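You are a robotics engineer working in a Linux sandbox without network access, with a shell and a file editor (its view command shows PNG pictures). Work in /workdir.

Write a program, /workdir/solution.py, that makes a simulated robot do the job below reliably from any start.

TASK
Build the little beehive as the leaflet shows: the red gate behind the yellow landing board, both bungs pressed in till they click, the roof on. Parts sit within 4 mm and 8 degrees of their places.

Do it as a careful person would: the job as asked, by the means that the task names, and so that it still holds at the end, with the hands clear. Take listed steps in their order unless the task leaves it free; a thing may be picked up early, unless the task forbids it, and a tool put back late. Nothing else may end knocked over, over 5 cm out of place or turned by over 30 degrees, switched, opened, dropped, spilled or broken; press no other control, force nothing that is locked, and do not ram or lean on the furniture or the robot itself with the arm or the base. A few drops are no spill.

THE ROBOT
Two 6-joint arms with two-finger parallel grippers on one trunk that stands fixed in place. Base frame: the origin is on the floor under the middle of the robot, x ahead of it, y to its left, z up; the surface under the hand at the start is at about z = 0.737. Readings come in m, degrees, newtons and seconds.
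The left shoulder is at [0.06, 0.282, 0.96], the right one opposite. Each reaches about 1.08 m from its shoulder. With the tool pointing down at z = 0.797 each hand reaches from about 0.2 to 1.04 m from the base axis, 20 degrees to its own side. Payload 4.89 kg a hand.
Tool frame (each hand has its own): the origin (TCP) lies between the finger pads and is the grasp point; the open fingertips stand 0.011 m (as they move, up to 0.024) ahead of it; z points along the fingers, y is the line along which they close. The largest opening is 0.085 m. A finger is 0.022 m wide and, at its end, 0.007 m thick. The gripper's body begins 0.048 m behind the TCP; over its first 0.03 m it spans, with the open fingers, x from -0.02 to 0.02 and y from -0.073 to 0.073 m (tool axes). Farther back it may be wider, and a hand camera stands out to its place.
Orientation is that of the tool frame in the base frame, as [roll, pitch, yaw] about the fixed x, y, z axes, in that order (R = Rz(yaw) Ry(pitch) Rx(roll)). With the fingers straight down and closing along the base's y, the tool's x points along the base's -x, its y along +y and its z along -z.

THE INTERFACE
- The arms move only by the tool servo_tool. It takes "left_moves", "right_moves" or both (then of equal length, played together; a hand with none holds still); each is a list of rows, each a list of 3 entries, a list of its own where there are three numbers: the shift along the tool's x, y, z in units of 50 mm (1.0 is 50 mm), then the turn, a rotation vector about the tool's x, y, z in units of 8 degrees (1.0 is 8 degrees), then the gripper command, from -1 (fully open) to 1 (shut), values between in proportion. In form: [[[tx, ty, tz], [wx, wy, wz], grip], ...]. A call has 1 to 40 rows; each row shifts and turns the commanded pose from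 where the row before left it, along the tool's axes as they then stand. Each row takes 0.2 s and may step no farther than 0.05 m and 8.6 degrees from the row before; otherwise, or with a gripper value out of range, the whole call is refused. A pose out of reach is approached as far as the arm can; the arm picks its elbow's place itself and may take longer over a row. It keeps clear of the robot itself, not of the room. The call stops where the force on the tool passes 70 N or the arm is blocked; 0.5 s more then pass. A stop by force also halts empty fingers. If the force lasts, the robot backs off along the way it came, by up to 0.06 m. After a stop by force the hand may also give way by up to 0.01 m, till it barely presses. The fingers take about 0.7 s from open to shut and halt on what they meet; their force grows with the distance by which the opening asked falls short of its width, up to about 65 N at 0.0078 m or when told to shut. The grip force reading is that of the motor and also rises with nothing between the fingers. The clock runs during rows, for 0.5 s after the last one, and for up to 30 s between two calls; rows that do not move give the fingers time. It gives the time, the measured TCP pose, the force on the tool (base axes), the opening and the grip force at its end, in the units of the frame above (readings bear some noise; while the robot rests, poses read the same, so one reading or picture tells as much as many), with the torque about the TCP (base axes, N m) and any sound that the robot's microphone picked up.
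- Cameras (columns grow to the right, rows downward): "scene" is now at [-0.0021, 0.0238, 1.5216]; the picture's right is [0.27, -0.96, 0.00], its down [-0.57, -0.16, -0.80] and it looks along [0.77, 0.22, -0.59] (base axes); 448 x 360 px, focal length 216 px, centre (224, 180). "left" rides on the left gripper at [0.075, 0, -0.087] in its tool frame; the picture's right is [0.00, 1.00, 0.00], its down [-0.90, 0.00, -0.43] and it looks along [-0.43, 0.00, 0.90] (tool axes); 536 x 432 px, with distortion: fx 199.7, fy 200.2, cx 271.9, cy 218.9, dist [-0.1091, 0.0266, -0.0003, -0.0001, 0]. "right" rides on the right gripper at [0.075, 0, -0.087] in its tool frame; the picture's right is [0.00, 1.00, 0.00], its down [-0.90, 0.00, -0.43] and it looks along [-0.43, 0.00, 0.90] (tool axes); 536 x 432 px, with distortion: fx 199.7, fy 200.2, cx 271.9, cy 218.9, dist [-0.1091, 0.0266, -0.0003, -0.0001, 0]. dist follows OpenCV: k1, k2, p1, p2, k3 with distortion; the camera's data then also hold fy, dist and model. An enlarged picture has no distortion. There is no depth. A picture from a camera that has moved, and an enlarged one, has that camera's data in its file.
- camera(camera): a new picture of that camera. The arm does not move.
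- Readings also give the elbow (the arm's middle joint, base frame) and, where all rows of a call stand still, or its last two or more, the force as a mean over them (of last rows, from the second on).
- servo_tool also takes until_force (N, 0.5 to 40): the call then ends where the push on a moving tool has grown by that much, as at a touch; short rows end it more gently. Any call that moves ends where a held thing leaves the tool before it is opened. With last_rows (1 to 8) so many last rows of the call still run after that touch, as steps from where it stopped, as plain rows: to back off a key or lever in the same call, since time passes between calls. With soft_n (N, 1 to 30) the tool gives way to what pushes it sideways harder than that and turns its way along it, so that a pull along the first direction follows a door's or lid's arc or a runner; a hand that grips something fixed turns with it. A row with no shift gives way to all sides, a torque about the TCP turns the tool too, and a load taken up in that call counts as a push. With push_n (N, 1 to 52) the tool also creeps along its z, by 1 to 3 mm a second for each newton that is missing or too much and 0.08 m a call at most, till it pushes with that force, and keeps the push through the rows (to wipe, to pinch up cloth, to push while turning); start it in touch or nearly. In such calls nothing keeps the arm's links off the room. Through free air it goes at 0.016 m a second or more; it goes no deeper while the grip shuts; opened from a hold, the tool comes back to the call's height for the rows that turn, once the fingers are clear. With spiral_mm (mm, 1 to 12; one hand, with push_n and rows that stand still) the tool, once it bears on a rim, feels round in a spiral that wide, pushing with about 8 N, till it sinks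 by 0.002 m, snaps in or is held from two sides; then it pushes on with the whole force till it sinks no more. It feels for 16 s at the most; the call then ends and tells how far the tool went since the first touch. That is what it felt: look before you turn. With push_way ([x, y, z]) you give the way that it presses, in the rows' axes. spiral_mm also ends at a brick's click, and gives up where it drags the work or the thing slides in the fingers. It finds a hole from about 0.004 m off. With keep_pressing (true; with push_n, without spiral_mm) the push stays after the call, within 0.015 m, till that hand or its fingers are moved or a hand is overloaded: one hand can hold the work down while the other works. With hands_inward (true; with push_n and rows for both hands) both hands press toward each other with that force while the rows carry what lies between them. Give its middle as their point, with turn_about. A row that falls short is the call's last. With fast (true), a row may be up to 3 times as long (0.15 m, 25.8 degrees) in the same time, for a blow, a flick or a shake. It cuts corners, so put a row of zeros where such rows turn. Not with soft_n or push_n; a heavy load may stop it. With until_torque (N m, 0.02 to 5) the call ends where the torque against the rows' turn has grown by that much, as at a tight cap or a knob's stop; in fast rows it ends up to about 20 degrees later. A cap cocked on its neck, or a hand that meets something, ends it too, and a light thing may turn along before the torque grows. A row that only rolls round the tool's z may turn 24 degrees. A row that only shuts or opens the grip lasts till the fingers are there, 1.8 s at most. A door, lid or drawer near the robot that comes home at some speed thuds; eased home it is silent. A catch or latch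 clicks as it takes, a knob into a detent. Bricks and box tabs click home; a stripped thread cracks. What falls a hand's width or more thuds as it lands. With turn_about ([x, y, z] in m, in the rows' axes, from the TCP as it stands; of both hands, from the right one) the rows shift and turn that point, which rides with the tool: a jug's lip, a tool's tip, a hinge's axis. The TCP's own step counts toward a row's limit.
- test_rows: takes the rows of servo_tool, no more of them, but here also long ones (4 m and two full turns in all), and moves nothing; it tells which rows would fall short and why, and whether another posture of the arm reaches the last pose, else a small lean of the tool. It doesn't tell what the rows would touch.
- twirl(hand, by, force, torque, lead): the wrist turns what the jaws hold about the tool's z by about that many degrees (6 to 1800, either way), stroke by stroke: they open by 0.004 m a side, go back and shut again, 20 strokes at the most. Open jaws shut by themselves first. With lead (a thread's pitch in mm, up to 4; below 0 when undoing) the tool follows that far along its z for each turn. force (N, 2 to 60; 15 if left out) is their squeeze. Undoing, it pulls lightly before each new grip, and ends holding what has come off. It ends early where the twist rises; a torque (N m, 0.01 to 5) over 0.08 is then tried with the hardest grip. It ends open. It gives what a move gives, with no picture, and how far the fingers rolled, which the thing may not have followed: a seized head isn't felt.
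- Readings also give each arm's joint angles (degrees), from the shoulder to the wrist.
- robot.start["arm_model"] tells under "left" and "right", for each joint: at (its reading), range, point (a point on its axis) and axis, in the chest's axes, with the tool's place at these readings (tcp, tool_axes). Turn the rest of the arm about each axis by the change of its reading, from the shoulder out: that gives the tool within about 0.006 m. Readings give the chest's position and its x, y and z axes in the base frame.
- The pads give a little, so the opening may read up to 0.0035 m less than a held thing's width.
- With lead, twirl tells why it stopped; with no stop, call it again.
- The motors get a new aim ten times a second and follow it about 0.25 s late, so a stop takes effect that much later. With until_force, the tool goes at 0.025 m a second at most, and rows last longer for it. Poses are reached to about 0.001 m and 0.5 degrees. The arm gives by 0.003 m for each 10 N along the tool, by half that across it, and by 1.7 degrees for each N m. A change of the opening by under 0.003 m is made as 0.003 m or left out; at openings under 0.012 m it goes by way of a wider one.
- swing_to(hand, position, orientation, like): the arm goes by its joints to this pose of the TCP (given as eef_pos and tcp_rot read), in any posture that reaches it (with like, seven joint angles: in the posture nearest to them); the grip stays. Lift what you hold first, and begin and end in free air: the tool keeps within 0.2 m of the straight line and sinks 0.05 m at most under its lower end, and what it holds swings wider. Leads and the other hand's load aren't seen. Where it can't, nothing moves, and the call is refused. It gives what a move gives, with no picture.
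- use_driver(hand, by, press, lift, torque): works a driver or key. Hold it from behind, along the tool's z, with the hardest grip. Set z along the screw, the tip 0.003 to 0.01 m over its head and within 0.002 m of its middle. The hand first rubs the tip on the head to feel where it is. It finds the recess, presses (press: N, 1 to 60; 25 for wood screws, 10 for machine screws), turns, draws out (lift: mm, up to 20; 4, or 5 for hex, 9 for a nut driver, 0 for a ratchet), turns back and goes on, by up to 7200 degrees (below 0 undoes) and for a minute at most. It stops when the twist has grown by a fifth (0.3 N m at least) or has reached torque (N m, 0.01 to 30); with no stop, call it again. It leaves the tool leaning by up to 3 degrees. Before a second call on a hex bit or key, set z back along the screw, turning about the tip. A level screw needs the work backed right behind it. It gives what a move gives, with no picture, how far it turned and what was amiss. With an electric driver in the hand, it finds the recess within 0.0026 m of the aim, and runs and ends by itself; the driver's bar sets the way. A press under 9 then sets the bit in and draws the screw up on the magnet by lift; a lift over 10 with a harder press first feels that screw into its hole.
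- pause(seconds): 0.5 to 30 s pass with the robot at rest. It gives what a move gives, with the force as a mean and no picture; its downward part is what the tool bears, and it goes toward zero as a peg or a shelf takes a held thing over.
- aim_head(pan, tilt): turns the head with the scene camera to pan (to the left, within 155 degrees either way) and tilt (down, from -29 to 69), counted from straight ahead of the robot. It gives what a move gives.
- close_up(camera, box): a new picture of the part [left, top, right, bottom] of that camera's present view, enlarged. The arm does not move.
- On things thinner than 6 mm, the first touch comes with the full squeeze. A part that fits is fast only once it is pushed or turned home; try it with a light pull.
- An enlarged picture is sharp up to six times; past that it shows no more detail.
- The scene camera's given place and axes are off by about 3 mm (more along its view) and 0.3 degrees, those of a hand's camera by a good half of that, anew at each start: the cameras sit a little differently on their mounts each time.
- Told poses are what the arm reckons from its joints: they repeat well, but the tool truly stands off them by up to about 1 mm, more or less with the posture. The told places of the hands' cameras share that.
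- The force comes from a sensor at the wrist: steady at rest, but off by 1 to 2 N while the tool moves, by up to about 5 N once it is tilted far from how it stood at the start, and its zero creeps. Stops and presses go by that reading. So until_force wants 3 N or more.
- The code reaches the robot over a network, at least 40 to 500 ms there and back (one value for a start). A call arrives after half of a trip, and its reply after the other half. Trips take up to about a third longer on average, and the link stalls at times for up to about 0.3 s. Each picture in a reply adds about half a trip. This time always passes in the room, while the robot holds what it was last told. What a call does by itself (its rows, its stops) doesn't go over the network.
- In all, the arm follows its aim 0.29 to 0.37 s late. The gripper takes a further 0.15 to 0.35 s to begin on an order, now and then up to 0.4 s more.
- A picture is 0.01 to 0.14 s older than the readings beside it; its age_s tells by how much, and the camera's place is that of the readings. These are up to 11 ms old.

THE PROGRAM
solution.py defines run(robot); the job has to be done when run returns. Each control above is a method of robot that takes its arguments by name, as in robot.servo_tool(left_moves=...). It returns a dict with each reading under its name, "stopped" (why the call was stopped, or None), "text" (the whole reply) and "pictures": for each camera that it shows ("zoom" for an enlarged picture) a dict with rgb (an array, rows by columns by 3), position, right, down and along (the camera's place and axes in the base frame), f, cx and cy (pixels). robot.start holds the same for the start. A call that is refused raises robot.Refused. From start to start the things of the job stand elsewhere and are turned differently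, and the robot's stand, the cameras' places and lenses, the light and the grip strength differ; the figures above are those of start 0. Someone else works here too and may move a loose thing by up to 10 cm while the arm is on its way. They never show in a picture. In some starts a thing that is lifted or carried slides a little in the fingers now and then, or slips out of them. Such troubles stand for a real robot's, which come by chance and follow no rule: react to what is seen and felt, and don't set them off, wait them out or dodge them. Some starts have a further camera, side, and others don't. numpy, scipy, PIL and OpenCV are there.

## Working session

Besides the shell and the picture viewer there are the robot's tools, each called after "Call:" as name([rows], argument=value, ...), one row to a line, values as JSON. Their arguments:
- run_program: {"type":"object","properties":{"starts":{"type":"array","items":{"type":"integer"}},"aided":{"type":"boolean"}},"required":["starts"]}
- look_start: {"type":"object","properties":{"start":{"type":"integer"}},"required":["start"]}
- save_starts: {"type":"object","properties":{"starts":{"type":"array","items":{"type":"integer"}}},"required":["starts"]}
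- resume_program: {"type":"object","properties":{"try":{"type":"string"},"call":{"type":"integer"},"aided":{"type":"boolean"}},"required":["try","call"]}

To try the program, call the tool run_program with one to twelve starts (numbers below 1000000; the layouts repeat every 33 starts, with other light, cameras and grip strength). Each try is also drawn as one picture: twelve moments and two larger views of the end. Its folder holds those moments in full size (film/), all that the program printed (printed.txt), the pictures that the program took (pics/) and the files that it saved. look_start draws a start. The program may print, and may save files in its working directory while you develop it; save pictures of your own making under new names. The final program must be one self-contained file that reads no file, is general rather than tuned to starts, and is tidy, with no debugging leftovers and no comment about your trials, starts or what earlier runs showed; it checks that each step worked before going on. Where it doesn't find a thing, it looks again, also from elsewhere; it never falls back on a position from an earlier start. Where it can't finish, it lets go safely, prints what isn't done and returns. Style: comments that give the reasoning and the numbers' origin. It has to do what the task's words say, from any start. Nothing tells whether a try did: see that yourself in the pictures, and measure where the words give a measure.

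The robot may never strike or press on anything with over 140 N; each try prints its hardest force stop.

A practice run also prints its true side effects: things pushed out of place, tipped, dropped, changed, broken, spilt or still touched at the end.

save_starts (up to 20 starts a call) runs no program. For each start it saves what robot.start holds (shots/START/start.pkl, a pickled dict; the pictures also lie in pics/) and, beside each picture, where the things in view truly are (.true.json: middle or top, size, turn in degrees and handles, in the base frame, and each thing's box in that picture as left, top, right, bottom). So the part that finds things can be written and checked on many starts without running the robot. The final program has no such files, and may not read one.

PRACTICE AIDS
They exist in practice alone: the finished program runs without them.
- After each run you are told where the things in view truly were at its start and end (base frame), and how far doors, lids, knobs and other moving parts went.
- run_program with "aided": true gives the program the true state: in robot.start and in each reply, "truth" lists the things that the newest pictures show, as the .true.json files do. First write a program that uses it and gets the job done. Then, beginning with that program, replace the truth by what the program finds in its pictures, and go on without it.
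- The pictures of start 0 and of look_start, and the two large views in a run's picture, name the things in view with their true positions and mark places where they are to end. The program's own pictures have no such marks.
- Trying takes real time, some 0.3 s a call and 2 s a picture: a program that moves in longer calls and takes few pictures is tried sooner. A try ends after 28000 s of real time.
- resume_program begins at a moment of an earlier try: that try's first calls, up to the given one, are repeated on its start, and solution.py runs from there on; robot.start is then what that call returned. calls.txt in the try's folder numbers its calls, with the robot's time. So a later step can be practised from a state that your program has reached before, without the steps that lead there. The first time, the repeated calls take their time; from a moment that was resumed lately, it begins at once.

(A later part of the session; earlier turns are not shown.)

```bash
cd /workdir && cat src/60_robot.py; cat dev/lg.sh
```

```text
# ----------------------------------------------------------------------------
# The robot: cameras and arms
# ----------------------------------------------------------------------------

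class Setback(Exception):
    """A step did not work out; the job looks again and plans anew."""

    def __init__(self, why, lost=None):
        super().__init__(why)
        self.lost = lost  # a thing whose place is no longer known


def told_pose(picture):
    axes = np.c_[picture["right"], picture["down"], picture["along"]]
    return pose_of(Rotation.from_matrix(axes).as_matrix(), picture["position"])


class Camera:
    SHARPEST = 6  # enlargement past which no detail is gained

    def __init__(self, body, name, doubt, arm=None):
        picture = body.robot.start["pictures"][name]
        self.body, self.name, self.doubt, self.arm = body, name, doubt, arm
        self.size = np.array(picture["rgb"].shape[1::-1])
        self.f, self.centre = picture["f"], np.array([picture["cx"], picture["cy"]])
        self.k1, self.k2 = picture.get("dist", (0, 0))[:2]
        self.mount = inverse(self.holder) @ told_pose(picture)

    @property
    def holder(self):
        return self.arm.pose if self.arm else np.eye(4)

    @property
    def pose(self):
        return self.holder @ self.mount

    def adopt(self, view, doubt):
        """Take over the corrected pose of a view that was taken from where the camera is now."""
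        self.mount, self.doubt = inverse(self.holder) @ view.pose, doubt

    def pixels(self, points):
        local = apply(inverse(self.pose), points)
        flat = local[:, :2] / np.maximum(local[:, 2:], 0.02)
        r2 = np.minimum(dots(flat, flat), 4)[:, None]
        return np.clip(flat * (1 + self.k1 * r2 + self.k2 * r2 ** 2) * self.f + self.centre, 0, self.size)

    def look(self, points, tiles=1):
        """An enlarged view that holds the points, put together from tiles x tiles pictures."""
        pixels = self.pixels(points)
        low, high = pixels.min(0), pixels.max(0)
        share = np.clip(1.1 * ((high - low) / self.size).max(), tiles / self.SHARPEST, 1)
        size = (share * self.size / tiles).astype(int)
        corner = np.clip((low + high - tiles * size) / 2, 0, self.size - tiles * size).astype(int)
        first, *rest = (self._enlarge(corner + size * tile, size) for tile in np.ndindex(tiles, tiles))
        height, width = first["rgb"].shape[:2]
        whole = cv2.copyMakeBorder(first["rgb"], 0, (tiles - 1) * height, 0, (tiles - 1) * width, cv2.BORDER_CONSTANT)
        for picture in rest:
            k = first["f"] / picture["f"]  # with a distorting lens the tiles come at different scales
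            warp = np.array([[k, 0, first["cx"] - k * picture["cx"]], [0, k, first["cy"] - k * picture["cy"]]])
            cv2.warpAffine(picture["rgb"], warp, whole.shape[1::-1], whole, borderMode=cv2.BORDER_TRANSPARENT)
        view = View(dict(first, rgb=whole), self.pose, self.doubt.copy(), self.body.visible_parts(self.arm))
        view.arms, view.own = [(a.pose, a.opening) for a in self.body.arms], self.body.arms.index(self.arm) if self.arm else None  #D
        return view

    def _enlarge(self, corner, size):
        edges = [int(v) for v in (*corner, *(corner + size))]
        return self.body.call("close_up", camera=self.name, box=edges)["pictures"]["zoom"]


@functools.lru_cache(maxsize=None)
def rod_shape(length, radius):
    return Shape([Solid(circle(0, 0, -radius, radius, 8), circle(0, 0, length + radius, radius, 8), "white")],
                 [block(both(radius), both(radius), (-radius, length + radius))], with_edges=False)


class Arm:
    def __init__(self, body, side):
        self.body, self.side = body, side
        start = body.robot.start
        self.linkage = Linkage(np.add(start["chest position"], start["arm_model"][side]["point"][0]))
        self.outward = np.sign(self.linkage.base[1])
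        # Parked here, the arm hides nothing of the table from the head and leaves the other arm room.
        self.parking = shift(0.5, 0.55 * self.outward, 1.17) @ turn("y", 180)
        self.held = self.hold = self.width = None  # the part in the fingers, its pose in the tool frame, its width
        self.bias = np.zeros(6)  # the step from the told pose to where the pictures put the tool
        self.asked = WIDEST
        self.read(start)
        self.camera = Camera(body, side, spread(2, 2, 0.2, 0.2), self)

    def read(self, reply):
        self.told = pose_of(Rotation.from_euler("xyz", reply[self.side + "_tcp_rot"], degrees=True).as_matrix(),
                            reply[self.side + "_eef_pos"])
        self.force = np.array(reply[self.side + "_force"])
        self.opening = float(np.clip(reply[self.side + "_grip_width"], 0, WIDEST))
        self.rebias(self.bias)

    def rebias(self, bias):
        self.bias = bias
        self.pose = nudge(bias, self.told[:3, 3]) @ self.told
        if self.held:
            self.held.pose = self.pose @ self.hold

    def locate(self, view):
        """Take the tool's pose, and with it the hold, from a fitted view of its camera."""
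        pose = view.pose @ inverse(self.camera.mount)
        if self.held:
            self.hold = inverse(pose) @ self.held.pose
        self.rebias(step_between(self.told, pose, self.told[:3, 3]))

    def take(self, part, grasp):
        self.held, self.hold, self.width = part, inverse(grasp), self.opening
        part.carrier, part.pose, part.handled = self, self.pose @ self.hold, True

    def calibrate_camera(self, rng):
        """The camera sits up to 3 mm off its told place; the fingertips in its picture show by how much."""
        tips = Thing("fingertips", fingertips_shape(self.opening), self.pose)
        view = self.camera.look(tips.corners)
        view.robot_parts = []
        align_view(view, [tips], [], 1.7, rng)
        refine([([tips], spread(0.05, 0.05, 0.01, 0.01))], [view], [], (0.6, 0.4, 0.3, 0.2))
        note('tips', self.side, agreement([tips], [view], []), (inverse(self.pose) @ view.pose)[:3, 3] * 1000); snap('tips', [view], [tips])  #D
        if agreement([tips], [view], [])[0] > 0.4:
            self.camera.adopt(view, spread(1, 1, 0.2, 0.2))

    def hand(self, pose=None):
        return Thing("hand", hand_shape(round(self.opening / MM)), self.pose if pose is None else pose)

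    def limbs(self, pose=None):
        return [Thing("link", rod_shape(round(np.linalg.norm(b - a) / MM), round(radius / MM)),
                      pose_of(frame_along(b - a), a))
                for a, b, radius in self.linkage.links(self.pose if pose is None else pose)]

    def follow(self, poses, rest=0, **options):
        """Lead the tool through the poses, then let it rest for some rows. Returns why it stopped early, or None.

        Rows count from the measured pose, so that the arm's steady sag does not add up.
        """
        told = np.array([nudge(-self.bias, T[:3, 3]) @ T for T in (self.pose, *poses)])
        grip = float(1 - 2 * self.asked / WIDEST)
        rows = [[(T[:3, 3] / 0.05).tolist(),
                 (Rotation.from_matrix(T[:3, :3]).as_rotvec(degrees=True) / 8).tolist(), grip]
                for T in inverse(told[:-1]) @ told[1:]] + [[[0, 0, 0], [0, 0, 0], grip]] * rest
        for first in range(0, len(rows), 40):
            reply = self.body.call("servo_tool", **{self.side + "_moves": rows[first:first + 40]}, **options)
            self.body.hear(reply)
            moved(self, poses, len(rows), options, reply)  #D
            if self.held and self.opening < 0.5 * self.width:
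                part, self.held = self.held, None
                part.fallen = True
                raise Setback(f"the {part.name} slipped out of the fingers", part)
            if reply["stopped"]:
                return reply["stopped"]
        return None

    def glide(self, target, stride=15 * MM, **options):
        return self.follow(line(self.pose, target, stride), rest=1, **options)

    def settle(self, target, point):
        """Go to a pose close by so that a point (tool frame) comes as near to its place as it can.

        The arm moves in whole millimetres and half degrees. So it is turned
        first, and what the turn leaves at the point is made up by whole steps.
        """
        for _ in range(3):
            far, angle = apart(self.pose, target)
            if far > 2 * MM or angle > 0.35:
                self.glide(target, 4 * MM)
        for _ in range(2):
            miss = (apply(target, point) - apply(self.pose, point)) / MM
            if np.abs(miss[:2]).max() > 0.55:
                self.glide(shift(*np.rint(miss) * MM) @ self.pose)

    def set_fingers(self, opening):
        self.asked = float(np.clip(opening, 0, WIDEST))
        self.follow([], rest=3)


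class Body:
    """The robot's arms and cameras."""

    def __init__(self, robot):
        self.robot, self.clicks = robot, 0
        self.arms = [Arm(self, "left"), Arm(self, "right")]
        self.head = Camera(self, "scene", spread(4, 4, 0.35, 0.35))

    def call(self, control, **arguments):
        try:
            return getattr(self.robot, control)(**arguments)
        except self.robot.Refused as why:
            raise Setback(f"{control} was refused: {why}") from why

    def hear(self, reply):
        for arm in self.arms:
            arm.read(reply)
        self.clicks += any(word in reply["text"] for word in ("snap", "click"))

    def other(self, arm):
        return self.arms[arm is self.arms[0]]

    def visible_parts(self, seen_from):
        """The parts of the robot that may hide something from a hand's camera, or from the head's."""
        return [part for arm in self.arms for part in [arm.hand()] + ([] if arm is seen_from else arm.limbs())]
#!/bin/bash
# lg.sh run from to [all]
f=$(ls -d /workdir/runs/$1)/log.txt
if [ -n "$4" ]; then flt='1'; else flt='!/  mv/ || /TOUCH|stopped|short|push_n|heard|left the|slid/'; fi
sed -n "/===== $2 /,/===== $3 /p" $f | grep -v ' lock ' | awk "$flt" | sed 's/ view .*//; s/sd ([^)]*)//' | cut -c1-${W:-200}
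```

```bash
cd /workdir && grep -n "def hive_move" -A48 src/80_planner.py; python3 dev/build.py
```

```text
277:    def hive_move(self):
278-        """How to slide the bare floor to where the arms can fill it, or None to leave it.
279-
280-        Returns the grip, the floor's poses on the way, and the bungs that have to be cleared off that way.
281-        """
282-        room, floor = self.room, self.room.floor
283-        stops, costs, firsts = self._seatings()
284-
285-        def strain(pose, spare):
286-            """How much more than its best grasp the worst step costs."""
287-            fits = [arm.linkage.reaches(pose @ stops, spare).all(0) for arm in self.body.arms]
288-            return np.minimum.reduceat(np.where(fits, costs, np.inf).min(0), firsts).max()
289-
290-        best, least = None, strain(floor.pose, 6 * MM)
291-        moves = np.array(list(itertools.product(range(-150, 31, 10), range(-120, 121, 20), range(-54, 55, 9))))
292-        far, angle = np.hypot(moves[:, 0], moves[:, 1]), np.abs(moves[:, 2])
293-        # It is moved only where that is needed, and by under 5 cm and 30 degrees where that will do.
294-        prices = 1.5 + far / 100 + angle / 90 + 1.5 * ((far > 45) | (angle > 27))
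295-        bungs = [bung for bung in room.named("bung") if bung in room.known() and self.handiest(bung)]
296-        around = blocks_of(room.known([floor, *bungs]))
297-        least_gap = min(shape_gaps(floor.shape, floor.pose[None], around)[0] - 2 * MM, 8 * MM)
298-        grips = self.handiest(floor)
299-        for price, (x, y, yaw) in sorted(zip(prices, moves.tolist())):
300-            if price >= least:
301-                break
302-            way = line(floor.pose, place(x, y) @ floor.pose @ turn("z", yaw), 10 * MM, 4)
303-            gaps = shape_gaps(floor.shape, way, around)
304-            if gaps.min() > least_gap:
305-                cleared = [bung for bung in bungs if shape_gaps(floor.shape, way, blocks_of([bung])).min() < 12 * MM]
306-                total = price + 0.5 * len(cleared) + ramp(gaps[-1], 50 * MM, 10 * MM) + strain(way[-1], 14 * MM)
307-                grip = self._towing_grip(way, grips) if total < least else None
308-                if grip:
309-                    best, least = (grip, way, cleared), total
310-                    note('hive move', x, y, yaw, round(total, 2), len(cleared), gaps[-1], grip.arm.side, describe(grip.grasp))  #D
311-        return best
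312-
313-    def _towing_grip(self, way, grips):
314-        blocks = blocks_of(self.room.obstacles([self.room.floor]))
315-        for grip in grips:
316-            poses = np.concatenate([way @ grip.grasp, [way[-1] @ grip.grasp @ shift(z=-STAND_OFF)]])
317-            linkage, opening = grip.arm.linkage, grip.width + 24 * MM
318-            if linkage.reaches(poses, 10 * MM).all() and linkage.gaps(poses, opening, blocks).min() > 8 * MM:
319-                return grip
320-        return None
321-
322-    # --- hand-overs ---
323-
324-    def route(self, part):
325-        """The cheapest series of up to three grips, on alternate arms, that takes the part to its seat."""
2775 lines
```

Call:
run_program(starts=[406,405,411,401])

```text
start 406: the program ran to its end; ended at 1028 s after 502 calls; force stops 0; side effects: none; picture: runs/032_start406/film.png
truly, at the start (base frame, m): hive floor middle [0.821, 0.138, 0.808], turned 89.0 degrees; end wall middle [0.702, -0.132, 0.802], turned -104.0 degrees; end wall middle [0.669, -0.264, 0.802], turned -104.0 degrees; plain long wall middle [0.642, -0.187, 0.802], turned -104.0 degrees; numbered long wall middle [0.594, -0.175, 0.802], turned -104.0 degrees; entrance gate middle [0.64, 0.062, 0.789], turned -62.0 degrees; wax frame middle [0.892, -0.101, 0.814], turned -104.0 degrees; wax frame middle [0.884, -0.134, 0.814], turned -104.0 degrees; wax frame middle [0.875, -0.167, 0.814], turned -104.0 degrees; wax frame middle [0.867, -0.2, 0.814], turned -104.0 degrees; wax frame middle [0.858, -0.232, 0.814], turned -104.0 degrees; queen excluder middle [0.85, -0.263, 0.808], turned -104.0 degrees; syrup feeder middle [0.84, -0.302, 0.814], turned -104.0 degrees; crown board middle [0.716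, 0.45, 0.749], turned 78.0 degrees; hive roof middle [0.925, 0.428, 0.778], turned -93.0 degrees; cork bung middle [0.679, 0.234, 0.747], turned 60.0 degrees
truly, at the end (base frame, m): hive floor middle [0.821, 0.137, 0.808], turned 89.0 degrees; end wall middle [0.804, 0.024, 0.812], turned 179.0 degrees; end wall middle [0.808, 0.252, 0.812], turned -1.0 degrees; plain long wall middle [0.745, 0.138, 0.812], turned 89.0 degrees; numbered long wall middle [0.871, 0.136, 0.812], turned 89.0 degrees; entrance gate middle [0.883, 0.095, 0.799], turned 89.0 degrees; wax frame middle [0.804, 0.05, 0.82], turned -91.0 degrees; wax frame middle [0.804, 0.081, 0.82], turned -91.0 degrees; wax frame middle [0.805, 0.111, 0.82], turned -91.0 degrees; wax frame middle [0.805, 0.143, 0.82], turned -91.0 degrees; wax frame middle [0.805, 0.173, 0.82], turned -91.0 degrees; queen excluder middle [0.807, 0.195, 0.814], turned -91.0 degrees; syrup feeder middle [0.806, 0.218, 0.82], turned -91.0 degrees; crown board middle [0.806, 0.138, 0.882], turned -91.0 degrees; hive roof middle [0.807, 0.139, 0.901], turned -91.0 degrees; cork bung middle [0.805, 0.063, 0.881], turned -2.0 degrees
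Setback: the feeder does not sit right
Setback: the bung was missed by the fingers
The hive is built.

start 405: the program ran to its end; ended at 817 s after 405 calls; force stops 0; side effects: none; picture: runs/032_start405/film.png
truly, at the start (base frame, m): hive floor middle [0.895, 0.16, 0.81], turned 86.0 degrees; end wall middle [0.719, -0.077, 0.804], turned -86.0 degrees; end wall middle [0.728, -0.213, 0.804], turned -86.0 degrees; plain long wall middle [0.679, -0.148, 0.804], turned -86.0 degrees; numbered long wall middle [0.63, -0.151, 0.804], turned -86.0 degrees; entrance gate middle [0.742, 0.114, 0.791], turned -112.0 degrees; wax frame middle [0.899, -0.019, 0.816], turned -99.0 degrees; wax frame middle [0.893, -0.052, 0.816], turned -99.0 degrees; wax frame middle [0.888, -0.086, 0.816], turned -99.0 degrees; wax frame middle [0.882, -0.12, 0.816], turned -99.0 degrees; wax frame middle [0.877, -0.153, 0.816], turned -99.0 degrees; queen excluder middle [0.871, -0.185, 0.81], turned -99.0 degrees; syrup feeder middle [0.865, -0.224, 0.816], turned -99.0 degrees; crown board middle [0.697, 0.522, 0.751], turned -97.0 degrees; hive roof middle [0.905, 0.479, 0.78], turned -93.0 degrees; cork bung middle [0.622, 0.275, 0.749], turned -105.0 degrees
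truly, at the end (base frame, m): hive floor middle [0.894, 0.16, 0.81], turned 86.0 degrees; end wall middle [0.87, 0.047, 0.814], turned -4.0 degrees; end wall middle [0.886, 0.275, 0.814], turned -4.0 degrees; plain long wall middle [0.819, 0.164, 0.814], turned 86.0 degrees; numbered long wall middle [0.944, 0.155, 0.814], turned 86.0 degrees; entrance gate middle [0.954, 0.115, 0.802], turned 86.0 degrees; wax frame middle [0.876, 0.104, 0.822], turned -94.0 degrees; wax frame middle [0.876, 0.134, 0.822], turned -94.0 degrees; wax frame middle [0.879, 0.165, 0.822], turned -94.0 degrees; wax frame middle [0.882, 0.196, 0.822], turned -94.0 degrees; queen excluder middle [0.882, 0.217, 0.816], turned -94.0 degrees; syrup feeder middle [0.885, 0.241, 0.822], turned -94.0 degrees; crown board middle [0.879, 0.162, 0.884], turned 86.0 degrees; hive roof middle [0.879, 0.161, 0.903], turned -94.0 degrees; cork bung middle [0.884, 0.236, 0.883], turned 98.0 degrees; cork bung middle [0.874, 0.086, 0.884], turned 107.0 degrees
The hive is built.

start 411: the program ran to its end; ended at 757 s after 408 calls; force stops 0; side effects: none; picture: runs/032_start411/film.png
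truly, at the start (base frame, m): hive floor middle [0.869, 0.107, 0.817], turned -5.0 degrees; end wall middle [0.674, -0.068, 0.811], turned -83.0 degrees; end wall middle [0.69, -0.204, 0.811], turned -83.0 degrees; plain long wall middle [0.637, -0.141, 0.811], turned -83.0 degrees; numbered long wall middle [0.589, -0.147, 0.811], turned -83.0 degrees; entrance gate middle [0.676, 0.059, 0.799], turned -71.0 degrees; wax frame middle [0.942, -0.069, 0.823], turned -116.0 degrees; wax frame middle [0.927, -0.099, 0.823], turned -116.0 degrees; wax frame middle [0.912, -0.13, 0.823], turned -116.0 degrees; wax frame middle [0.897, -0.16, 0.823], turned -116.0 degrees; wax frame middle [0.882, -0.191, 0.823], turned -116.0 degrees; queen excluder middle [0.868, -0.219, 0.817], turned -116.0 degrees; syrup feeder middle [0.85, -0.255, 0.823], turned -116.0 degrees; crown board middle [0.743, 0.438, 0.758], turned 88.0 degrees; hive roof middle [0.94, 0.422, 0.787], turned -94.0 degrees; cork bung middle [0.713, 0.208, 0.756], turned -105.0 degrees
truly, at the end (base frame, m): hive floor middle [0.872, 0.106, 0.817], turned 22.0 degrees; end wall middle [0.761, 0.076, 0.821], turned -68.0 degrees; end wall middle [0.972, 0.163, 0.821], turned -68.0 degrees; plain long wall middle [0.843, 0.175, 0.821], turned 22.0 degrees; numbered long wall middle [0.89, 0.059, 0.821], turned 22.0 degrees; entrance gate middle [0.859, 0.032, 0.809], turned 22.0 degrees; wax frame middle [0.785, 0.085, 0.829], turned -158.0 degrees; wax frame middle [0.843, 0.109, 0.829], turned -158.0 degrees; wax frame middle [0.871, 0.121, 0.829], turned -158.0 degrees; wax frame middle [0.9, 0.134, 0.829], turned -157.0 degrees; queen excluder middle [0.919, 0.141, 0.823], turned -158.0 degrees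; syrup feeder middle [0.94, 0.151, 0.829], turned -158.0 degrees; crown board middle [0.867, 0.12, 0.891], turned -158.0 degrees; hive roof middle [0.867, 0.119, 0.91], turned -158.0 degrees; cork bung middle [0.937, 0.148, 0.89], turned -41.0 degrees; cork bung middle [0.798, 0.091, 0.89], turned 37.0 degrees
The hive is built.

start 401: the program ran to its end; ended at 774 s after 395 calls; force stops 0; side effects: none; picture: runs/032_start401/film.png
truly, at the start (base frame, m): hive floor middle [0.906, 0.151, 0.804], turned -96.0 degrees; end wall middle [0.73, -0.062, 0.798], turned -85.0 degrees; end wall middle [0.742, -0.198, 0.798], turned -85.0 degrees; plain long wall middle [0.691, -0.134, 0.798], turned -85.0 degrees; numbered long wall middle [0.643, -0.139, 0.798], turned -85.0 degrees; entrance gate middle [0.667, 0.071, 0.785], turned -105.0 degrees; wax frame middle [0.889, -0.064, 0.81], turned -81.0 degrees; wax frame middle [0.894, -0.098, 0.81], turned -81.0 degrees; wax frame middle [0.9, -0.131, 0.81], turned -81.0 degrees; wax frame middle [0.905, -0.165, 0.81], turned -81.0 degrees; wax frame middle [0.911, -0.199, 0.81], turned -81.0 degrees; queen excluder middle [0.916, -0.23, 0.804], turned -81.0 degrees; syrup feeder middle [0.923, -0.27, 0.81], turned -81.0 degrees; crown board middle [0.71, 0.418, 0.745], turned -90.0 degrees; hive roof middle [0.907, 0.473, 0.774], turned -89.0 degrees; cork bung middle [0.76, 0.185, 0.743], turned -97.0 degrees
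truly, at the end (base frame, m): hive floor middle [0.894, 0.147, 0.804], turned -79.0 degrees; end wall middle [0.887, 0.262, 0.808], turned -169.0 degrees; end wall middle [0.929, 0.037, 0.808], turned 11.0 degrees; plain long wall middle [0.968, 0.162, 0.808], turned -79.0 degrees; numbered long wall middle [0.844, 0.139, 0.808], turned -79.0 degrees; entrance gate middle [0.824, 0.176, 0.796], turned -79.0 degrees; wax frame middle [0.893, 0.236, 0.816], turned -79.0 degrees; wax frame middle [0.898, 0.206, 0.816], turned -79.0 degrees; wax frame middle [0.902, 0.176, 0.816], turned -80.0 degrees; wax frame middle [0.908, 0.145, 0.816], turned -79.0 degrees; wax frame middle [0.915, 0.115, 0.816], turned -79.0 degrees; queen excluder middle [0.918, 0.094, 0.81], turned -79.0 degrees; syrup feeder middle [0.922, 0.071, 0.816], turned -79.0 degrees; crown board middle [0.909, 0.15, 0.878], turned 101.0 degrees; hive roof middle [0.909, 0.15, 0.897], turned -79.0 degrees; cork bung middle [0.923, 0.077, 0.877], turned -96.0 degrees
The hive is built.
```

```bash
cd /workdir && grep -n "=====\|SETBACK\|hive move" runs/032_start406/log.txt | cut -c1-120; grep "hive move" runs/032_start4{01,11}/log.txt | cut -c1-160; W=190 dev/lg.sh 032_start406 11 12 all
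```

```text
54:[38|22] ===== 0 end wall
84:[92|24] ===== 1 end wall
112:[131|26] ===== 2 plain long wall
141:[174|28] ===== 3 numbered long wall
173:[220|32] ===== 4 gate
207:[277|36] ===== 5 frame
239:[323|40] ===== 6 frame
271:[366|44] ===== 7 frame
299:[405|49] ===== 8 frame
333:[453|53] ===== 9 frame
364:[498|58] ===== 10 excluder
412:[572|67] ===== 11 feeder
483:[675|86] SETBACK the feeder does not sit right
557:[785|108] ===== 12 crown board
588:[829|112] ===== 13 bung
600:[850|112] SETBACK the bung was missed by the fingers
654:[925|120] ===== 14 bung
701:[990|125] ===== 15 roof
runs/032_start401/log.txt:[38|23] hive move 0 0 9 3.62 0 0.04917258249398258 left tcp -114 -61 131 z 0.0 0.0 -1.0 x -0 -1 -0
runs/032_start401/log.txt:[38|23] hive move -10 0 9 3.54 0 0.04619736413474836 left tcp -114 -61 131 z 0.0 0.0 -1.0 x -0 -1 -0
runs/032_start401/log.txt:[38|23] hive move -10 0 18 3.23 0 0.034381189994641154 left tcp -114 -61 131 z 0.0 0.0 -1.0 x -0 -1 -0
runs/032_start411/log.txt:[36|23] hive move 0 0 -18 6.23 0 0.015745329327081503 left tcp -114 61 131 z 0.0 -0.0 -1.0 x -1 0 -0
runs/032_start411/log.txt:[36|23] hive move 0 0 18 5.77 0 0.033966402345691205 left tcp -114 61 131 z 0.0 -0.0 -1.0 x -1 0 -0
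runs/032_start411/log.txt:[36|23] hive move -10 0 18 4.54 1 0.03028169116273447 left tcp -114 61 131 z 0.0 -0.0 -1.0 x -1 0 -0
runs/032_start411/log.txt:[36|23] hive move 0 0 -27 4.19 0 0.024259758119663744 left tcp -114 61 131 z 0.0 -0.0 -1.0 x -1 0 -0
runs/032_start411/log.txt:[36|23] hive move 0 0 27 3.68 0 0.028594608867039573 left tcp -114 61 131 z 0.0 -0.0 -1.0 x -1 0 -0
[572|67] ===== 11 feeder
[572|67] route feeder 2.0 [('right', 'tcp 0 -16 13 z 0.0 0.7 -0.7 x 0 -1 -1')]
[579|67]   mv l 15  [ 499.8  550.2 1169.6] (-0.2 0.2 -0.4 | -0.11 -0.17 0.16) F [ 0.5  1.  -0.7] w 14.4  
[583|67]   mv r 16  [ 790.3 -288.6  912.5] (0.5 0.8 1.2 | -0.22 0.24 0.00) F [-1.6  1.9  0.2] w 58.0  
[583|68] snap 52 study feeder [0.84 0.88]  dpart (-0.6 0.1 -0.1 | -0.48 0.09 0.05) dbase (-0.0 0.2 0.0 | -0.01 -0.04 0.04)
[586|68]   mv r 3 {'until_force': 6} [ 801.3 -291.6  898.2] (-0.5 0.2 -0.1 | 0.26 -0.03 0.14) F [-2.   1.9  0.4] w 58.0  
[588|68]   mv r 4 {'until_force': 5} [ 823.6 -297.4  876. ] (0.4 -0.1 0.4 | -0.00 -0.00 -0.00) F [-1.7  1.7  0.4] w 58.0  
[590|68]   mv r 3  [ 823.6 -297.4  876. ]  F [-1.4  1.7  0.9] w 34.1  
[596|68]   mv r 9 {'until_force': 12} [ 823.7 -296.9  985.4] (0.1 0.5 -0.5 | 0.00 0.00 0.10) F [-1.8  1.9 -0.4] w 34.1  
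[600|68]   mv r 17  [ 790.2  220.  1008.8] (-0.3 0.6 -1.7 | -0.37 -0.28 -0.28) F [-1.9  2.   0. ] w 34.1  
[600|69] snap 53 study feeder [0.78 0.81]  dhold (0.8 -0.6 4.5 | 0.58 1.96 0.85) dbase (-0.5 -0.6 0.7 | 0.11 0.01 -0.16)
[606|69]   mv l 14  [ 755.1  412.5 1071.6] (0.6 -0.7 -0.5 | 0.35 0.10 0.00) F [1.1 2.4 0.9] w 14.4  
[606|71] snap 54 study feeder [0.8  0.82]  dhold (0.2 -0.6 -2.1 | 0.57 -0.58 0.68) dbase (0.9 0.1 0.1 | 0.09 -0.00 0.03)
[611|71]   mv r 3 {'until_force': 5} [789.5 220.2 988.1] (0.5 0.2 0.1 | 0.12 -0.03 0.27) F [-1.9  2.3  0. ] w 34.1  
[611|73] snap 55 study feeder [0.88 0.84]  dhold (0.1 -0.1 0.2 | 0.08 0.02 0.12) dbase (0.3 0.1 0.1 | 0.07 0.03 0.02)
[615|73]   mv r 2  [788.8 220.4 987.8] (0.1 -0.1 -0.4 | 0.00 -0.00 0.00) F [-1.8  2.1  0.3] w 34.1  
[615|73] off at entry (-0.3 -0.2 -0.6 | -0.01 0.14 0.13)
[623|73]   mv r 35 {'until_force': 5} [789.6 220.8 896.2] (0.8 0.4 0.3 | 0.00 -0.10 0.00) F [-1.6  1.7  0.1] w 34.1  
[623|73] lowered to 11.8 drop 11.500000000000002
[625|73]   mv r 3  [789.6 220.8 895. ]  F [-1.7  1.8  0.5] w 36.8  
[627|73]   mv r 7  [789.5 221.1 940.9] (-0.1 0.3 0.9 | 0.00 0.00 0.00) F [-1.5  2.3  0. ] w 36.8  
[627|74] lookouts [0.6] 0.92
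[627|75] snap 56 study feeder [0.83 0.9 ]  dpart (-5.4 -4.0 9.7 | -4.42 2.85 -0.75) dbase (-0.7 -0.1 0.3 | 0.02 -0.00 -0.01)
[627|75] seated (-5.6 5.8 9.0 | 2.75 4.56 -0.46) [3.71 9.19 2.82]
[627|75] lookouts [0.] 0.82
[633|75]   mv l 14  [ 499.4  551.  1170. ] (-0.6 1.0 -0.0 | -0.38 -0.10 -0.14) F [ 0.2  0.9 -0.7] w 14.4  
[636|75]   mv r 12  [801.3 211.9 979.2] (0.2 -1.2 -0.1 | 0.36 0.09 -0.35) F [-0.2  1.6  0. ] w 36.8  
[636|77] snap 57 study feeder [0.81 0.85]  dpart (3.6 4.3 0.5 | 1.34 -2.76 3.48) dbase (-0.8 -0.7 0.4 | 0.10 -0.04 -0.04)
[636|77] seated (-0.7 1.2 8.7 | -0.07 3.34 2.98) [3.02 9.   2.81]
[636|77] lookouts [0.] 0.85
[644|77]   mv r 23  [ 504.2 -550.1 1173.8] (4.2 -0.1 3.8 | -0.19 -0.02 0.07) F [ 0.7  0.5 -0.6] w 36.8  
[648|77]   mv l 13  [832.2 338.7 917.7] (-0.2 1.5 -1.3 | 0.09 0.21 0.06) F [0.6 2.  0.7] w 14.4  
[648|80] snap 58 study feeder [0.93 0.86]  dpart (1.3 1.7 2.6 | 2.95 -1.68 -0.41) dbase (0.9 0.2 0.3 | 0.09 -0.04 0.04)
[648|80] seated (1.0 0.7 10.8 | -1.73 0.49 2.48) [ 2.76 10.97  2.89]
[653|80]   mv l 7  [861.6 222.  924.9] (-0.6 -0.1 -0.6 | 0.09 -0.22 -0.13) F [-0.1  1.   0.2] w 0.0  
[655|80]   mv l 3  [861.6 222.2 925.1]  F [ 0.2  1.2 -0.1] w 0.0  
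[658|80]   mv l 13 {'until_force': 4} [862.  222.2 905. ] (0.4 0.0 2.9 | 0.00 0.00 0.00) F [0.2 0.9 0.7] w 0.0 stopped in row 13 (left hand): TOUCH; the commanded pose now lies on the row's 
[660|80]   mv l 7 {'push_n': 10} [862.7 221.7 905. ] (0.7 -0.5 0.0 | 0.16 -0.32 -0.00) F [-0.4  1.4 10.2] w 0.0  
[662|80]   mv l 4  [861.4 223.  929.4] (-0.8 0.9 -6.1 | 0.19 -0.04 -0.13) F [ 0.2  1.1 -0.5] w 0.0  
[664|80]   mv l 2  [862.8 222.  935.9] (0.6 -0.1 0.4 | -0.36 0.39 -0.13) F [ 0.   1.  -0.4] w 0.0  
[664|80] lookouts [0.8] 0.98
[664|81] snap 59 study feeder [0.91 0.83]  dpart (0.7 0.3 -0.1 | 1.18 -0.18 0.07) dbase (0.3 -0.7 0.2 | 0.08 -0.04 -0.06)
[664|81] seated (2.0 0.4 10.4 | -1.87 -0.61 2.60) [ 2.77 10.61  3.06]
[664|81] lookouts [0.] 0.74
[669|81]   mv l 13  [805.5 219.9 981.9] (0.1 -1.1 -0.1 | -0.02 -0.03 0.40) F [ 0.2  1.7 -0.5] w 0.0  
[669|83] snap 60 study feeder [0.91 0.85]  dpart (-0.4 -0.2 0.5 | 0.41 -0.05 -0.09) dbase (-0.2 -0.3 0.5 | 0.11 -0.02 0.04)
[669|84] seated (2.1 0.6 10.3 | -1.90 -0.90 2.47) [ 2.7  10.74  3.04]
[669|84] lookouts [0.] 0.51
[675|84]   mv l 10  [805.5 222.5 981.7] (-0.3 0.7 -0.4 | 0.19 -0.19 0.07) F [0.7 1.6 0.3] w 0.0  
[675|86] snap 61 study feeder [0.94 0.86]  dpart (-0.0 0.3 1.0 | 0.25 0.12 0.00) dbase (0.2 0.3 0.5 | 0.11 -0.03 0.02)
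[675|86] seated (2.1 0.8 10.6 | -1.76 -1.04 2.45) [ 2.73 10.89  2.9 ]
[675|86] SETBACK the feeder does not sit right
[682|87]   mv l 13  [ 501.   551.1 1169.8] (1.0 1.1 -0.2 | -0.23 0.03 -0.21) F [ 0.4  1.1 -0.5] w 0.0  
[682|87] snap 62 stock
[682|87] lookouts [0.8] 0.99
[687|87]   mv l 13  [804.9 221.3 981.7] (-0.2 -0.1 -0.8 | 0.08 -0.05 0.16) F [-0.4  2.3 -0.2] w 0.0  
[687|88] snap 63 study feeder [0.91 0.87]  dpart (-0.2 -0.3 0.5 | 0.29 0.16 -0.01) dbase (-0.1 -0.2 0.3 | 0.11 -0.02 0.00)
[687|88] seated (2.1 0.9 10.6 | -1.58 -1.23 2.43) [ 2.5 11.   2.8]
[687|89] lookouts [0.] 0.68
[693|89]   mv l 10  [833.3 248.3 977.8] (0.2 0.2 0.3 | 0.23 -0.05 -0.14) F [-1.   0.6 -0.9] w 0.0  
[693|91] snap 64 study feeder [0.9  0.84]  dpart (-0.1 -0.3 0.4 | 0.02 -0.12 0.03) dbase (-0.3 -0.3 0.4 | 0.09 -0.03 -0.00)
[693|91] seated (2.1 0.8 10.5 | -1.66 -1.15 2.46) [ 2.49 10.82  2.88]
[693|91] lookouts [0.] 0.45
[700|91]   mv l 18  [806.1 222.4 982.7] (0.6 0.4 0.3 | -0.35 0.27 -0.01) F [ 0.8  1.6 -0.2] w 0.0  
[700|93] snap 65 study feeder [0.93 0.85]  dpart (0.1 0.2 0.6 | 0.22 -0.03 -0.01) dbase (0.2 0.3 0.4 | 0.10 -0.02 0.01)
[700|94] seated (2.1 0.8 10.6 | -1.67 -1.27 2.45) [ 2.5  10.76  2.83]
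[706|94]   mv l 7  [862.2 221.3 925.5] (-0.4 -0.3 0.2 | 0.16 -0.18 -0.25) F [-0.3  1.3 -0.4] w 0.0  
[707|94]   mv l 3  [862.2 221.3 925.7]  F [ 0.   0.9 -0.5] w 0.0  
[711|94]   mv l 13 {'until_force': 4} [862.5 221.3 904.9] (0.3 -0.0 2.2 | 0.10 0.03 0.00) F [-0.6  1.3  0.7] w 0.0 stopped in row 13 (left hand): TOUCH; the commanded pose now lies on the ro
[713|94]   mv l 7 {'push_n': 10} [862.9 221.3 904.7] (0.4 0.0 -0.2 | 0.08 -0.29 -0.00) F [-0.9  1.3  9.9] w 0.0  
[715|94]   mv l 4  [862.1 221.4 929.6] (-0.5 -0.2 -5.7 | 0.10 0.02 -0.25) F [ 0.2  1.1 -1. ] w 0.0  
[716|94]   mv l 2  [862.7 221.5 935.1] (0.1 -0.1 -0.2 | -0.31 0.01 0.25) F [-0.2  1.  -0.8] w 0.0  
[716|94] lookouts [0.79] 0.99
[716|95] snap 66 study feeder [0.91 0.87]  dpart (0.8 -0.2 0.3 | -0.20 -0.09 0.11) dbase (0.8 0.1 0.0 | 0.07 0.00 -0.03)
[716|95] seated (1.9 0.8 10.7 | -1.75 -1.01 2.60) [ 2.63 10.85  3.09]
[716|95] lookouts [0.] 0.85
[721|95]   mv l 11  [806.3 222.4 982.6] (0.3 0.8 0.4 | 0.13 0.03 0.08) F [-0.1  1.6 -0.2] w 0.0  
[721|97] snap 67 study feeder [0.92 0.88]  dpart (-0.4 -0.3 0.2 | 0.02 0.10 -0.13) dbase (-0.3 -0.3 0.3 | 0.09 -0.01 0.02)
[721|97] seated (1.8 0.9 10.5 | -1.64 -0.93 2.44) [ 2.55 10.82  2.88]
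[721|98] lookouts [0.] 0.69
[728|98]   mv l 13  [ 500.7  549.8 1170.4] (0.7 -0.2 0.4 | -0.02 0.01 -0.16) F [ 0.   1.  -0.5] w 0.0  
[733|98]   mv r 20  [814.1  70.3 976.9] (0.7 0.4 0.4 | 0.00 -0.04 -0.05) F [0.6 1.1 0.2] w 36.8  
[733|100] snap 68 study feeder [0.93 0.83]  dpart (-0.4 -0.1 0.7 | -0.01 -0.14 0.09) dbase (-0.3 -0.0 0.5 | 0.10 -0.04 0.00)
[733|100] seated (1.8 0.9 10.6 | -1.74 -0.83 2.54) [ 2.76 10.97  3.  ]
[733|100] route feeder 1.87 [('left', 'tcp 0 6 15 z 0.0 -0.3 -1.0 x 0 1 -0')]
[741|100]   mv r 20  [ 500.2 -550.9 1169.9] (0.2 -0.9 -0.1 | -0.06 -0.11 0.16) F [ 0.4  0.3 -0.5] w 36.8  
[745|101]   mv l 14  [784.5 218.9 942.7] (0.5 -0.0 0.0 | 0.05 0.12 0.14) F [-0.9  1.7 -0.2] w 58.0  
[745|102] snap 69 study feeder [0.92 0.82]  dpart (0.2 -0.5 0.6 | -0.26 0.12 -0.24) dbase (-0.2 -0.2 0.4 | 0.08 0.01 -0.04)
[749|102]   mv l 3 {'until_force': 6} [789.5 220.2 926. ] (-0.2 0.6 0.6 | -0.07 -0.09 -0.02) F [-0.5  1.5  0. ] w 58.0  
[751|102]   mv l 4 {'until_force': 5} [798.8 221.3 895.2] (0.1 0.7 -0.2 | 0.00 -0.00 -0.00) F [-0.5  1.3 -0.1] w 58.0  
[754|102]   mv l 3  [798.8 221.2 895.3]  F [-0.3  1.4  0. ] w 34.1  
[759|102]   mv l 9 {'until_force': 12} [ 798.9  221.1 1010. ] (0.1 -0.1 -0.1 | 0.00 -0.00 -0.00) F [-0.7  1.3 -1.4] w 34.1  
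[761|102]   mv l 4  [ 800.9  218.7 1012.9] (-0.4 -0.2 0.2 | -0.19 -0.00 -0.10) F [-0.4  1.3 -0.6] w 34.1  
[766|102]   mv r 18  [ 845.3   21.8 1071. ] (0.5 0.2 -0.1 | -0.08 0.17 0.10) F [ 1.   1.5 -0.2] w 36.8  
[766|104] snap 70 study feeder [0.87 0.79]  dhold (0.3 0.0 0.8 | 0.19 -0.20 -0.25) dbase (-0.2 -0.6 0.5 | 0.07 -0.03 0.00)
[770|104]   mv l 4 {'until_force': 5} [800.9 217.7 988.9] (0.1 -0.8 0.1 | 0.11 0.01 -0.06) F [-0.4  1.8 -0.5] w 34.1  
[770|106] snap 71 study feeder [0.92 0.82]  dhold (-0.0 -0.0 0.1 | -0.25 -0.02 -0.12) dbase (0.4 -0.2 0.5 | 0.08 -0.01 0.02)
[770|106] off at entry (0.2 -0.3 -0.1 | 0.08 -0.26 0.17)
[781|106]   mv l 34 {'until_force': 5} [800.3 218.6 893.8] (-1.2 0.7 -0.9 | -0.00 0.00 -0.00) F [-0.6  0.7 -0.1] w 34.1  
[781|106] lowered to 9.1 drop 10.000000000000002
[783|106]   mv l 3  [800.3 218.6 893.8]  F [-0.7  1.6  0.2] w 36.8  
[785|106]   mv l 7  [800.1 218.6 939.1] (-0.2 -0.0 0.3 | 0.00 0.00 0.00) F [-0.3  1.4 -0.4] w 36.8  
[785|106] lookouts [0.74] 0.91
[785|107] snap 72 study feeder [0.97 0.83]  dpart (-1.5 0.2 1.0 | 0.32 0.29 -0.09) dbase (-0.2 0.1 0.3 | 0.10 -0.02 0.05)
[785|108] seated (-0.5 1.5 -0.0 | 0.32 -0.13 -0.04) [1.03 0.34 0.43]
[785|108] ===== 12 crown board
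```

```bash
cd /workdir && awk '{printf "%s:%s:%s  ", $1, $2, substr($4,1,1)} NR%12==0{print ""}' runs/031_start406/calls.txt | sed -n 21,40p; echo; cat runs/031_start406/printed.txt; W=190 dev/lg.sh 032_start406 13 14 all | head -16; cat > solution.py <<'E'
def run(robot):
    print(robot.start["text"][:700])
E
```

```text
241:504.8:s  242:506.1:s  243:507.4:s  244:509.8:s  245:511.7:s  246:517.8:s  247:521.8:s  248:522.0:c  249:522.3:c  250:527.7:s  251:527.9:c  252:528.2:c  
253:528.5:c  254:532.4:s  255:532.6:c  256:532.9:c  257:533.2:c  258:536.4:s  259:537.7:s  260:545.8:s  261:547.3:s  262:549.6:s  263:549.9:c  264:550.2:c  
265:555.3:s  266:559.6:s  267:559.8:c  268:560.1:c  269:562.5:s  270:563.8:s  271:565.1:s  272:566.4:s  273:568.8:s  274:570.9:s  275:576.4:s  276:580.7:s  
277:580.9:c  278:581.3:c  279:584.7:s  280:584.9:c  281:585.2:c  282:587.9:s  283:589.2:s  284:596.0:s  285:597.6:s  286:600.9:s  287:604.6:s  288:604.8:c  
289:605.1:c  290:605.4:c  291:608.6:s  292:616.1:s  293:618.0:s  294:620.3:s  295:620.7:c  296:621.0:c  297:626.0:s  298:631.7:s  299:631.9:c  300:632.2:c  
301:639.4:s  302:642.9:s  303:643.1:c  304:643.4:c  305:648.7:s  306:650.2:s  307:653.8:s  308:656.1:s  309:657.8:s  310:659.1:s  311:659.4:c  312:659.7:c  
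313:664.2:s  314:664.4:c  315:664.7:c  316:670.3:s  317:676.1:s  318:676.4:c  319:676.7:c  320:684.0:s  321:684.2:c  322:684.5:c  323:684.9:c  324:685.2:c  
325:689.1:s  326:689.4:c  327:689.7:c  328:693.4:s  329:693.6:c  330:693.9:c  331:698.9:s  332:699.1:c  333:699.5:c  334:704.3:s  335:705.8:s  336:709.3:s  
337:711.6:s  338:713.1:s  339:714.4:s  340:714.7:c  341:715.0:c  342:719.6:s  343:719.8:c  344:720.1:c  345:725.1:s  346:725.4:c  347:725.7:c  348:731.5:s  
349:731.7:c  350:732.0:c  351:735.1:s  352:737.5:s  353:739.8:s  354:745.4:s  355:746.8:s  356:751.3:s  357:751.5:c  358:751.8:c  359:752.1:c  360:755.9:s  
361:756.1:c  362:756.4:c  363:756.7:c  364:766.0:s  365:767.9:s  366:770.2:s  367:770.5:c  368:770.8:c  369:777.5:s  370:782.0:s  371:782.2:c  372:782.5:c  
373:784.7:s  374:787.1:s  375:789.2:s  376:791.3:s  377:795.7:s  378:796.0:c  379:796.3:c  380:799.5:s  381:799.7:c  382:800.0:c  383:804.1:s  384:805.6:s  
385:807.9:s  386:808.2:c  387:808.5:c  388:815.1:s  389:815.3:c  390:815.7:c  391:817.7:s  392:819.0:s  393:820.3:s  394:822.7:s  395:825.0:s  396:827.1:s  
397:833.0:s  398:833.2:c  399:833.5:c  400:836.4:s  401:836.6:c  402:836.9:c  403:838.9:s  404:841.3:s  405:843.2:s  406:845.5:s  407:845.9:c  408:846.2:c  
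409:848.8:s  410:850.3:s  411:851.6:s  412:855.1:s  413:857.4:s  414:859.7:s  415:861.4:s  416:862.7:s  417:863.1:c  418:863.4:c  419:867.7:s  420:868.0:c  
421:868.3:c  422:870.3:s  423:871.6:s  424:874.0:s  425:876.1:s  426:878.2:s  427:882.0:s  428:882.2:c  429:882.5:c  430:885.4:s  431:885.6:c  432:885.9:c  
433:888.0:s  434:890.4:s  435:892.3:s  436:894.6:s  437:894.9:c  438:895.2:c  439:897.7:s  440:899.2:s  441:902.6:s  442:904.9:s  443:907.2:s  444:909.5:s  
445:911.8:s  446:913.0:s  447:914.7:s  448:916.0:s  449:916.3:c  450:916.7:c  451:920.7:s  452:920.9:c  453:921.2:c  454:923.2:s  455:925.6:s  456:927.8:s  
457:929.9:s  458:935.7:s  459:935.9:c  460:936.2:c  461:939.1:s  462:939.4:c  463:939.7:c  464:944.3:s  465:946.5:s  466:948.8:s  467:949.1:c  468:949.5:c  
469:954.1:s  
Setback: the feeder does not sit right
The hive is built.
[829|112] ===== 13 bung
[829|112] route bung 0.33 [('left', 'tcp 0 -6 34 z 0.0 0.3 -1.0 x 0 -1 -0')]
[836|112]   mv l 19  [664.9 247.8 819.6] (0.5 0.2 0.1 | 0.04 0.19 -0.04) F [-0.1  2.   0.7] w 56.0  
[836|112] snap 77 study bung [0.96]  dpart (0.7 0.4 -0.3 | 0.77 -0.70 0.91)
[839|112]   mv l 3 {'until_force': 6} [667.3 243.4 801.6] (-0.3 -0.4 -0.2 | -0.21 -0.01 -0.02) F [-0.3  2.   0.8] w 56.0  
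[840|112]   mv l 2  [667.1 244.6 801.5] (-0.2 0.2 -0.1 | -0.00 0.00 0.00) F [0.  1.9 1. ] w 56.0  
[841|112]   mv l 2  [667.2 243.6 801.6] (0.1 0.0 0.1 | -0.00 0.00 0.00) F [0.  2.  0.7] w 56.0  
[844|112]   mv l 4 {'until_force': 5} [674.  238.  771.1] (0.5 -0.1 0.4 | -0.00 0.00 0.00) F [0.  2.  0.6] w 56.0  
[846|112]   mv l 3  [673.9 238.  771.1]  F [-0.1  2.   1. ] w 0.0  
[848|112]   mv l 3  [673.9 238.  771.1]  F [-0.1  2.2  0.6] w 55.6  
[850|112]   mv l 5  [663.9 247.2 819. ] (-0.2 0.4 -0.2 | 0.07 -0.01 0.03) F [0.  1.7 0. ] w 55.6  
[850|112] SETBACK the bung was missed by the fingers
[854|112]   mv l 14  [ 499.1  550.4 1168.9] (-0.9 0.4 -1.1 | -0.18 -0.02 0.08) F [-0.3  1.6 -0.3] w 55.6  
[854|113] snap 78 stock
[854|113] still bung 0.0 0.14
[854|114] search bung [(0.96, 0.13), (0.95, 0.13), (0.96, 0.13), (0.96, 0.13), (0.95, 0.13), (0.96, 0.13)]
```

Call:
resume_program(try="031_start406", call=375)

```text
start 406: the program ran to its end; ended at 789 s after 0 calls; force stops 0; side effects: hive board is still touched; picture: runs/033_start406/film.png
truly, at the start (base frame, m): hive floor middle [0.821, 0.138, 0.808], turned 89.0 degrees; end wall middle [0.702, -0.132, 0.802], turned -104.0 degrees; end wall middle [0.669, -0.264, 0.802], turned -104.0 degrees; plain long wall middle [0.642, -0.187, 0.802], turned -104.0 degrees; numbered long wall middle [0.594, -0.175, 0.802], turned -104.0 degrees; entrance gate middle [0.64, 0.062, 0.789], turned -62.0 degrees; wax frame middle [0.892, -0.101, 0.814], turned -104.0 degrees; wax frame middle [0.884, -0.134, 0.814], turned -104.0 degrees; wax frame middle [0.875, -0.167, 0.814], turned -104.0 degrees; wax frame middle [0.867, -0.2, 0.814], turned -104.0 degrees; wax frame middle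 [0.858, -0.232, 0.814], turned -104.0 degrees; queen excluder middle [0.85, -0.263, 0.808], turned -104.0 degrees; syrup feeder middle [0.84, -0.302, 0.814], turned -104.0 degrees; crown board middle [0.716, 0.45, 0.749], turned 78.0 degrees; hive roof middle [0.925, 0.428, 0.778], turned -93.0 degrees; cork bung middle [0.679, 0.234, 0.747], turned 60.0 degrees
truly, at the end (base frame, m): hive floor middle [0.821, 0.138, 0.808], turned 89.0 degrees; end wall middle [0.804, 0.024, 0.812], turned 179.0 degrees; end wall middle [0.809, 0.252, 0.812], turned -1.0 degrees; plain long wall middle [0.745, 0.138, 0.812], turned 89.0 degrees; numbered long wall middle [0.871, 0.135, 0.812], turned 89.0 degrees; entrance gate middle [0.883, 0.095, 0.8], turned 89.0 degrees; wax frame middle [0.804, 0.049, 0.82], turned -91.0 degrees; wax frame middle [0.805, 0.08, 0.82], turned -91.0 degrees; wax frame middle [0.806, 0.112, 0.82], turned -91.0 degrees; wax frame middle [0.805, 0.143, 0.82], turned -91.0 degrees; wax frame middle [0.807, 0.173, 0.82], turned -91.0 degrees; queen excluder middle [0.808, 0.194, 0.814], turned -91.0 degrees; syrup feeder middle [0.808, 0.218, 0.82], turned -91.0 degrees; crown board middle [0.716, 0.45, 0.749], turned 78.0 degrees; hive roof middle [0.925, 0.428, 0.778], turned -93.0 degrees; cork bung middle [0.679, 0.234, 0.747], turned 60.0 degrees
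t: 789.2
left_eef_pos: [0.7159, 0.4491, 0.7707]
left_tcp_rot: [179.7, 0.0, 78.1]
left_force: [-0.2, 0.7, 0.3]
left_mean force: [-0.36, 1.26, 0.58]
left_wrist_torque: [-0.05, -0.15, -0.04]
left_grip_width: 0.014
left_gripper_force: 59.7
left_joint angles: [-14.4, 38.8, 0.0, 96.6, 135.6, 89.8, -116.2]
left_elbow: [0.3199, 0.479, 1.291]
right_eef_pos: [0.4984, -0.5487, 1.1679]
right_tcp_rot: [-179.7, 0.2, 179.9]
right_force: [0.7, 0.3, -0.4]
right_mean force: [0.68, 0.21, -0.52]
right_wrist_torque: [-0.07, 0.11, -0.01]
right_grip_width: 0.0368
right_gripper_force: 0.1
right_joint angles: [-33.3, -7.5, 0.0, 93.4, 86.2, 90.1, -33.3]
right_elbow: [0.0171, -0.384, 1.381]
left joints allow a turn ab
```

```bash
cd /workdir && cat > solution.py <<'E'
def run(robot):
    print("\n".join(l[:300] for l in robot.start["text"].splitlines() if not any(w in l for w in ("right", "joint", "elbow", "chest", "head"))))
E
```

```text
(no output)
```

Call:
resume_program(try="031_start406", call=446)

```text
start 406: the program ran to its end; ended at 913 s after 0 calls; force stops 1, the hardest at 70 N; side effects: hive bung is still touched; picture: runs/034_start406/film.png
truly, at the start (base frame, m): hive floor middle [0.821, 0.138, 0.808], turned 89.0 degrees; end wall middle [0.702, -0.132, 0.802], turned -104.0 degrees; end wall middle [0.669, -0.264, 0.802], turned -104.0 degrees; plain long wall middle [0.642, -0.187, 0.802], turned -104.0 degrees; numbered long wall middle [0.594, -0.175, 0.802], turned -104.0 degrees; entrance gate middle [0.64, 0.062, 0.789], turned -62.0 degrees; wax frame middle [0.892, -0.101, 0.814], turned -104.0 degrees; wax frame middle [0.884, -0.134, 0.814], turned -104.0 degrees; wax frame middle [0.875, -0.167, 0.814], turned -104.0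 degrees; wax frame middle [0.867, -0.2, 0.814], turned -104.0 degrees; wax frame middle [0.858, -0.232, 0.814], turned -104.0 degrees; queen excluder middle [0.85, -0.263, 0.808], turned -104.0 degrees; syrup feeder middle [0.84, -0.302, 0.814], turned -104.0 degrees; crown board middle [0.716, 0.45, 0.749], turned 78.0 degrees; hive roof middle [0.925, 0.428, 0.778], turned -93.0 degrees; cork bung middle [0.679, 0.234, 0.747], turned 60.0 degrees
truly, at the end (base frame, m): hive floor middle [0.821, 0.138, 0.808], turned 89.0 degrees; end wall middle [0.804, 0.024, 0.812], turned 179.0 degrees; end wall middle [0.809, 0.252, 0.812], turned -1.0 degrees; plain long wall middle [0.745, 0.138, 0.812], turned 89.0 degrees; crown board middle [0.806, 0.138, 0.882], turned 89.0 degrees; hive roof middle [0.925, 0.428, 0.778], turned -93.0 degrees; cork bung middle [0.805, 0.063, 0.881], turned -20.0 degrees; cork bung middle [0.808, 0.213, 0.881], turned -100.0 degrees; gate holder middle [0.649, 0.067, 0.755], turned -62.0 degrees; leaflet middle [1.141, 0.265, 0.869], turned -100.0 degrees; frame stand middle [0.865, -0.205, 0.798], turned -104.0 degrees
t: 913.0
left_eef_pos: [0.8075, 0.2125, 0.9144]
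left_tcp_rot: [179.5, -0.5, 29.8]
left_force: [-3.7, 1.8, 6.5]
left_mean force: [-2.25, 0.49, 42.07]
left_wrist_torque: [-0.27, 0.1, 0.02]
left_grip_width: 0.0
left_gripper_force: 49.8
heard: snap
stops so far: 1, the hardest at 70 N
stopped in row 3 (left hand): the force on the tool passed its limit at 70 N (the readings are from after the stop); the commanded pose is now the measured one
```

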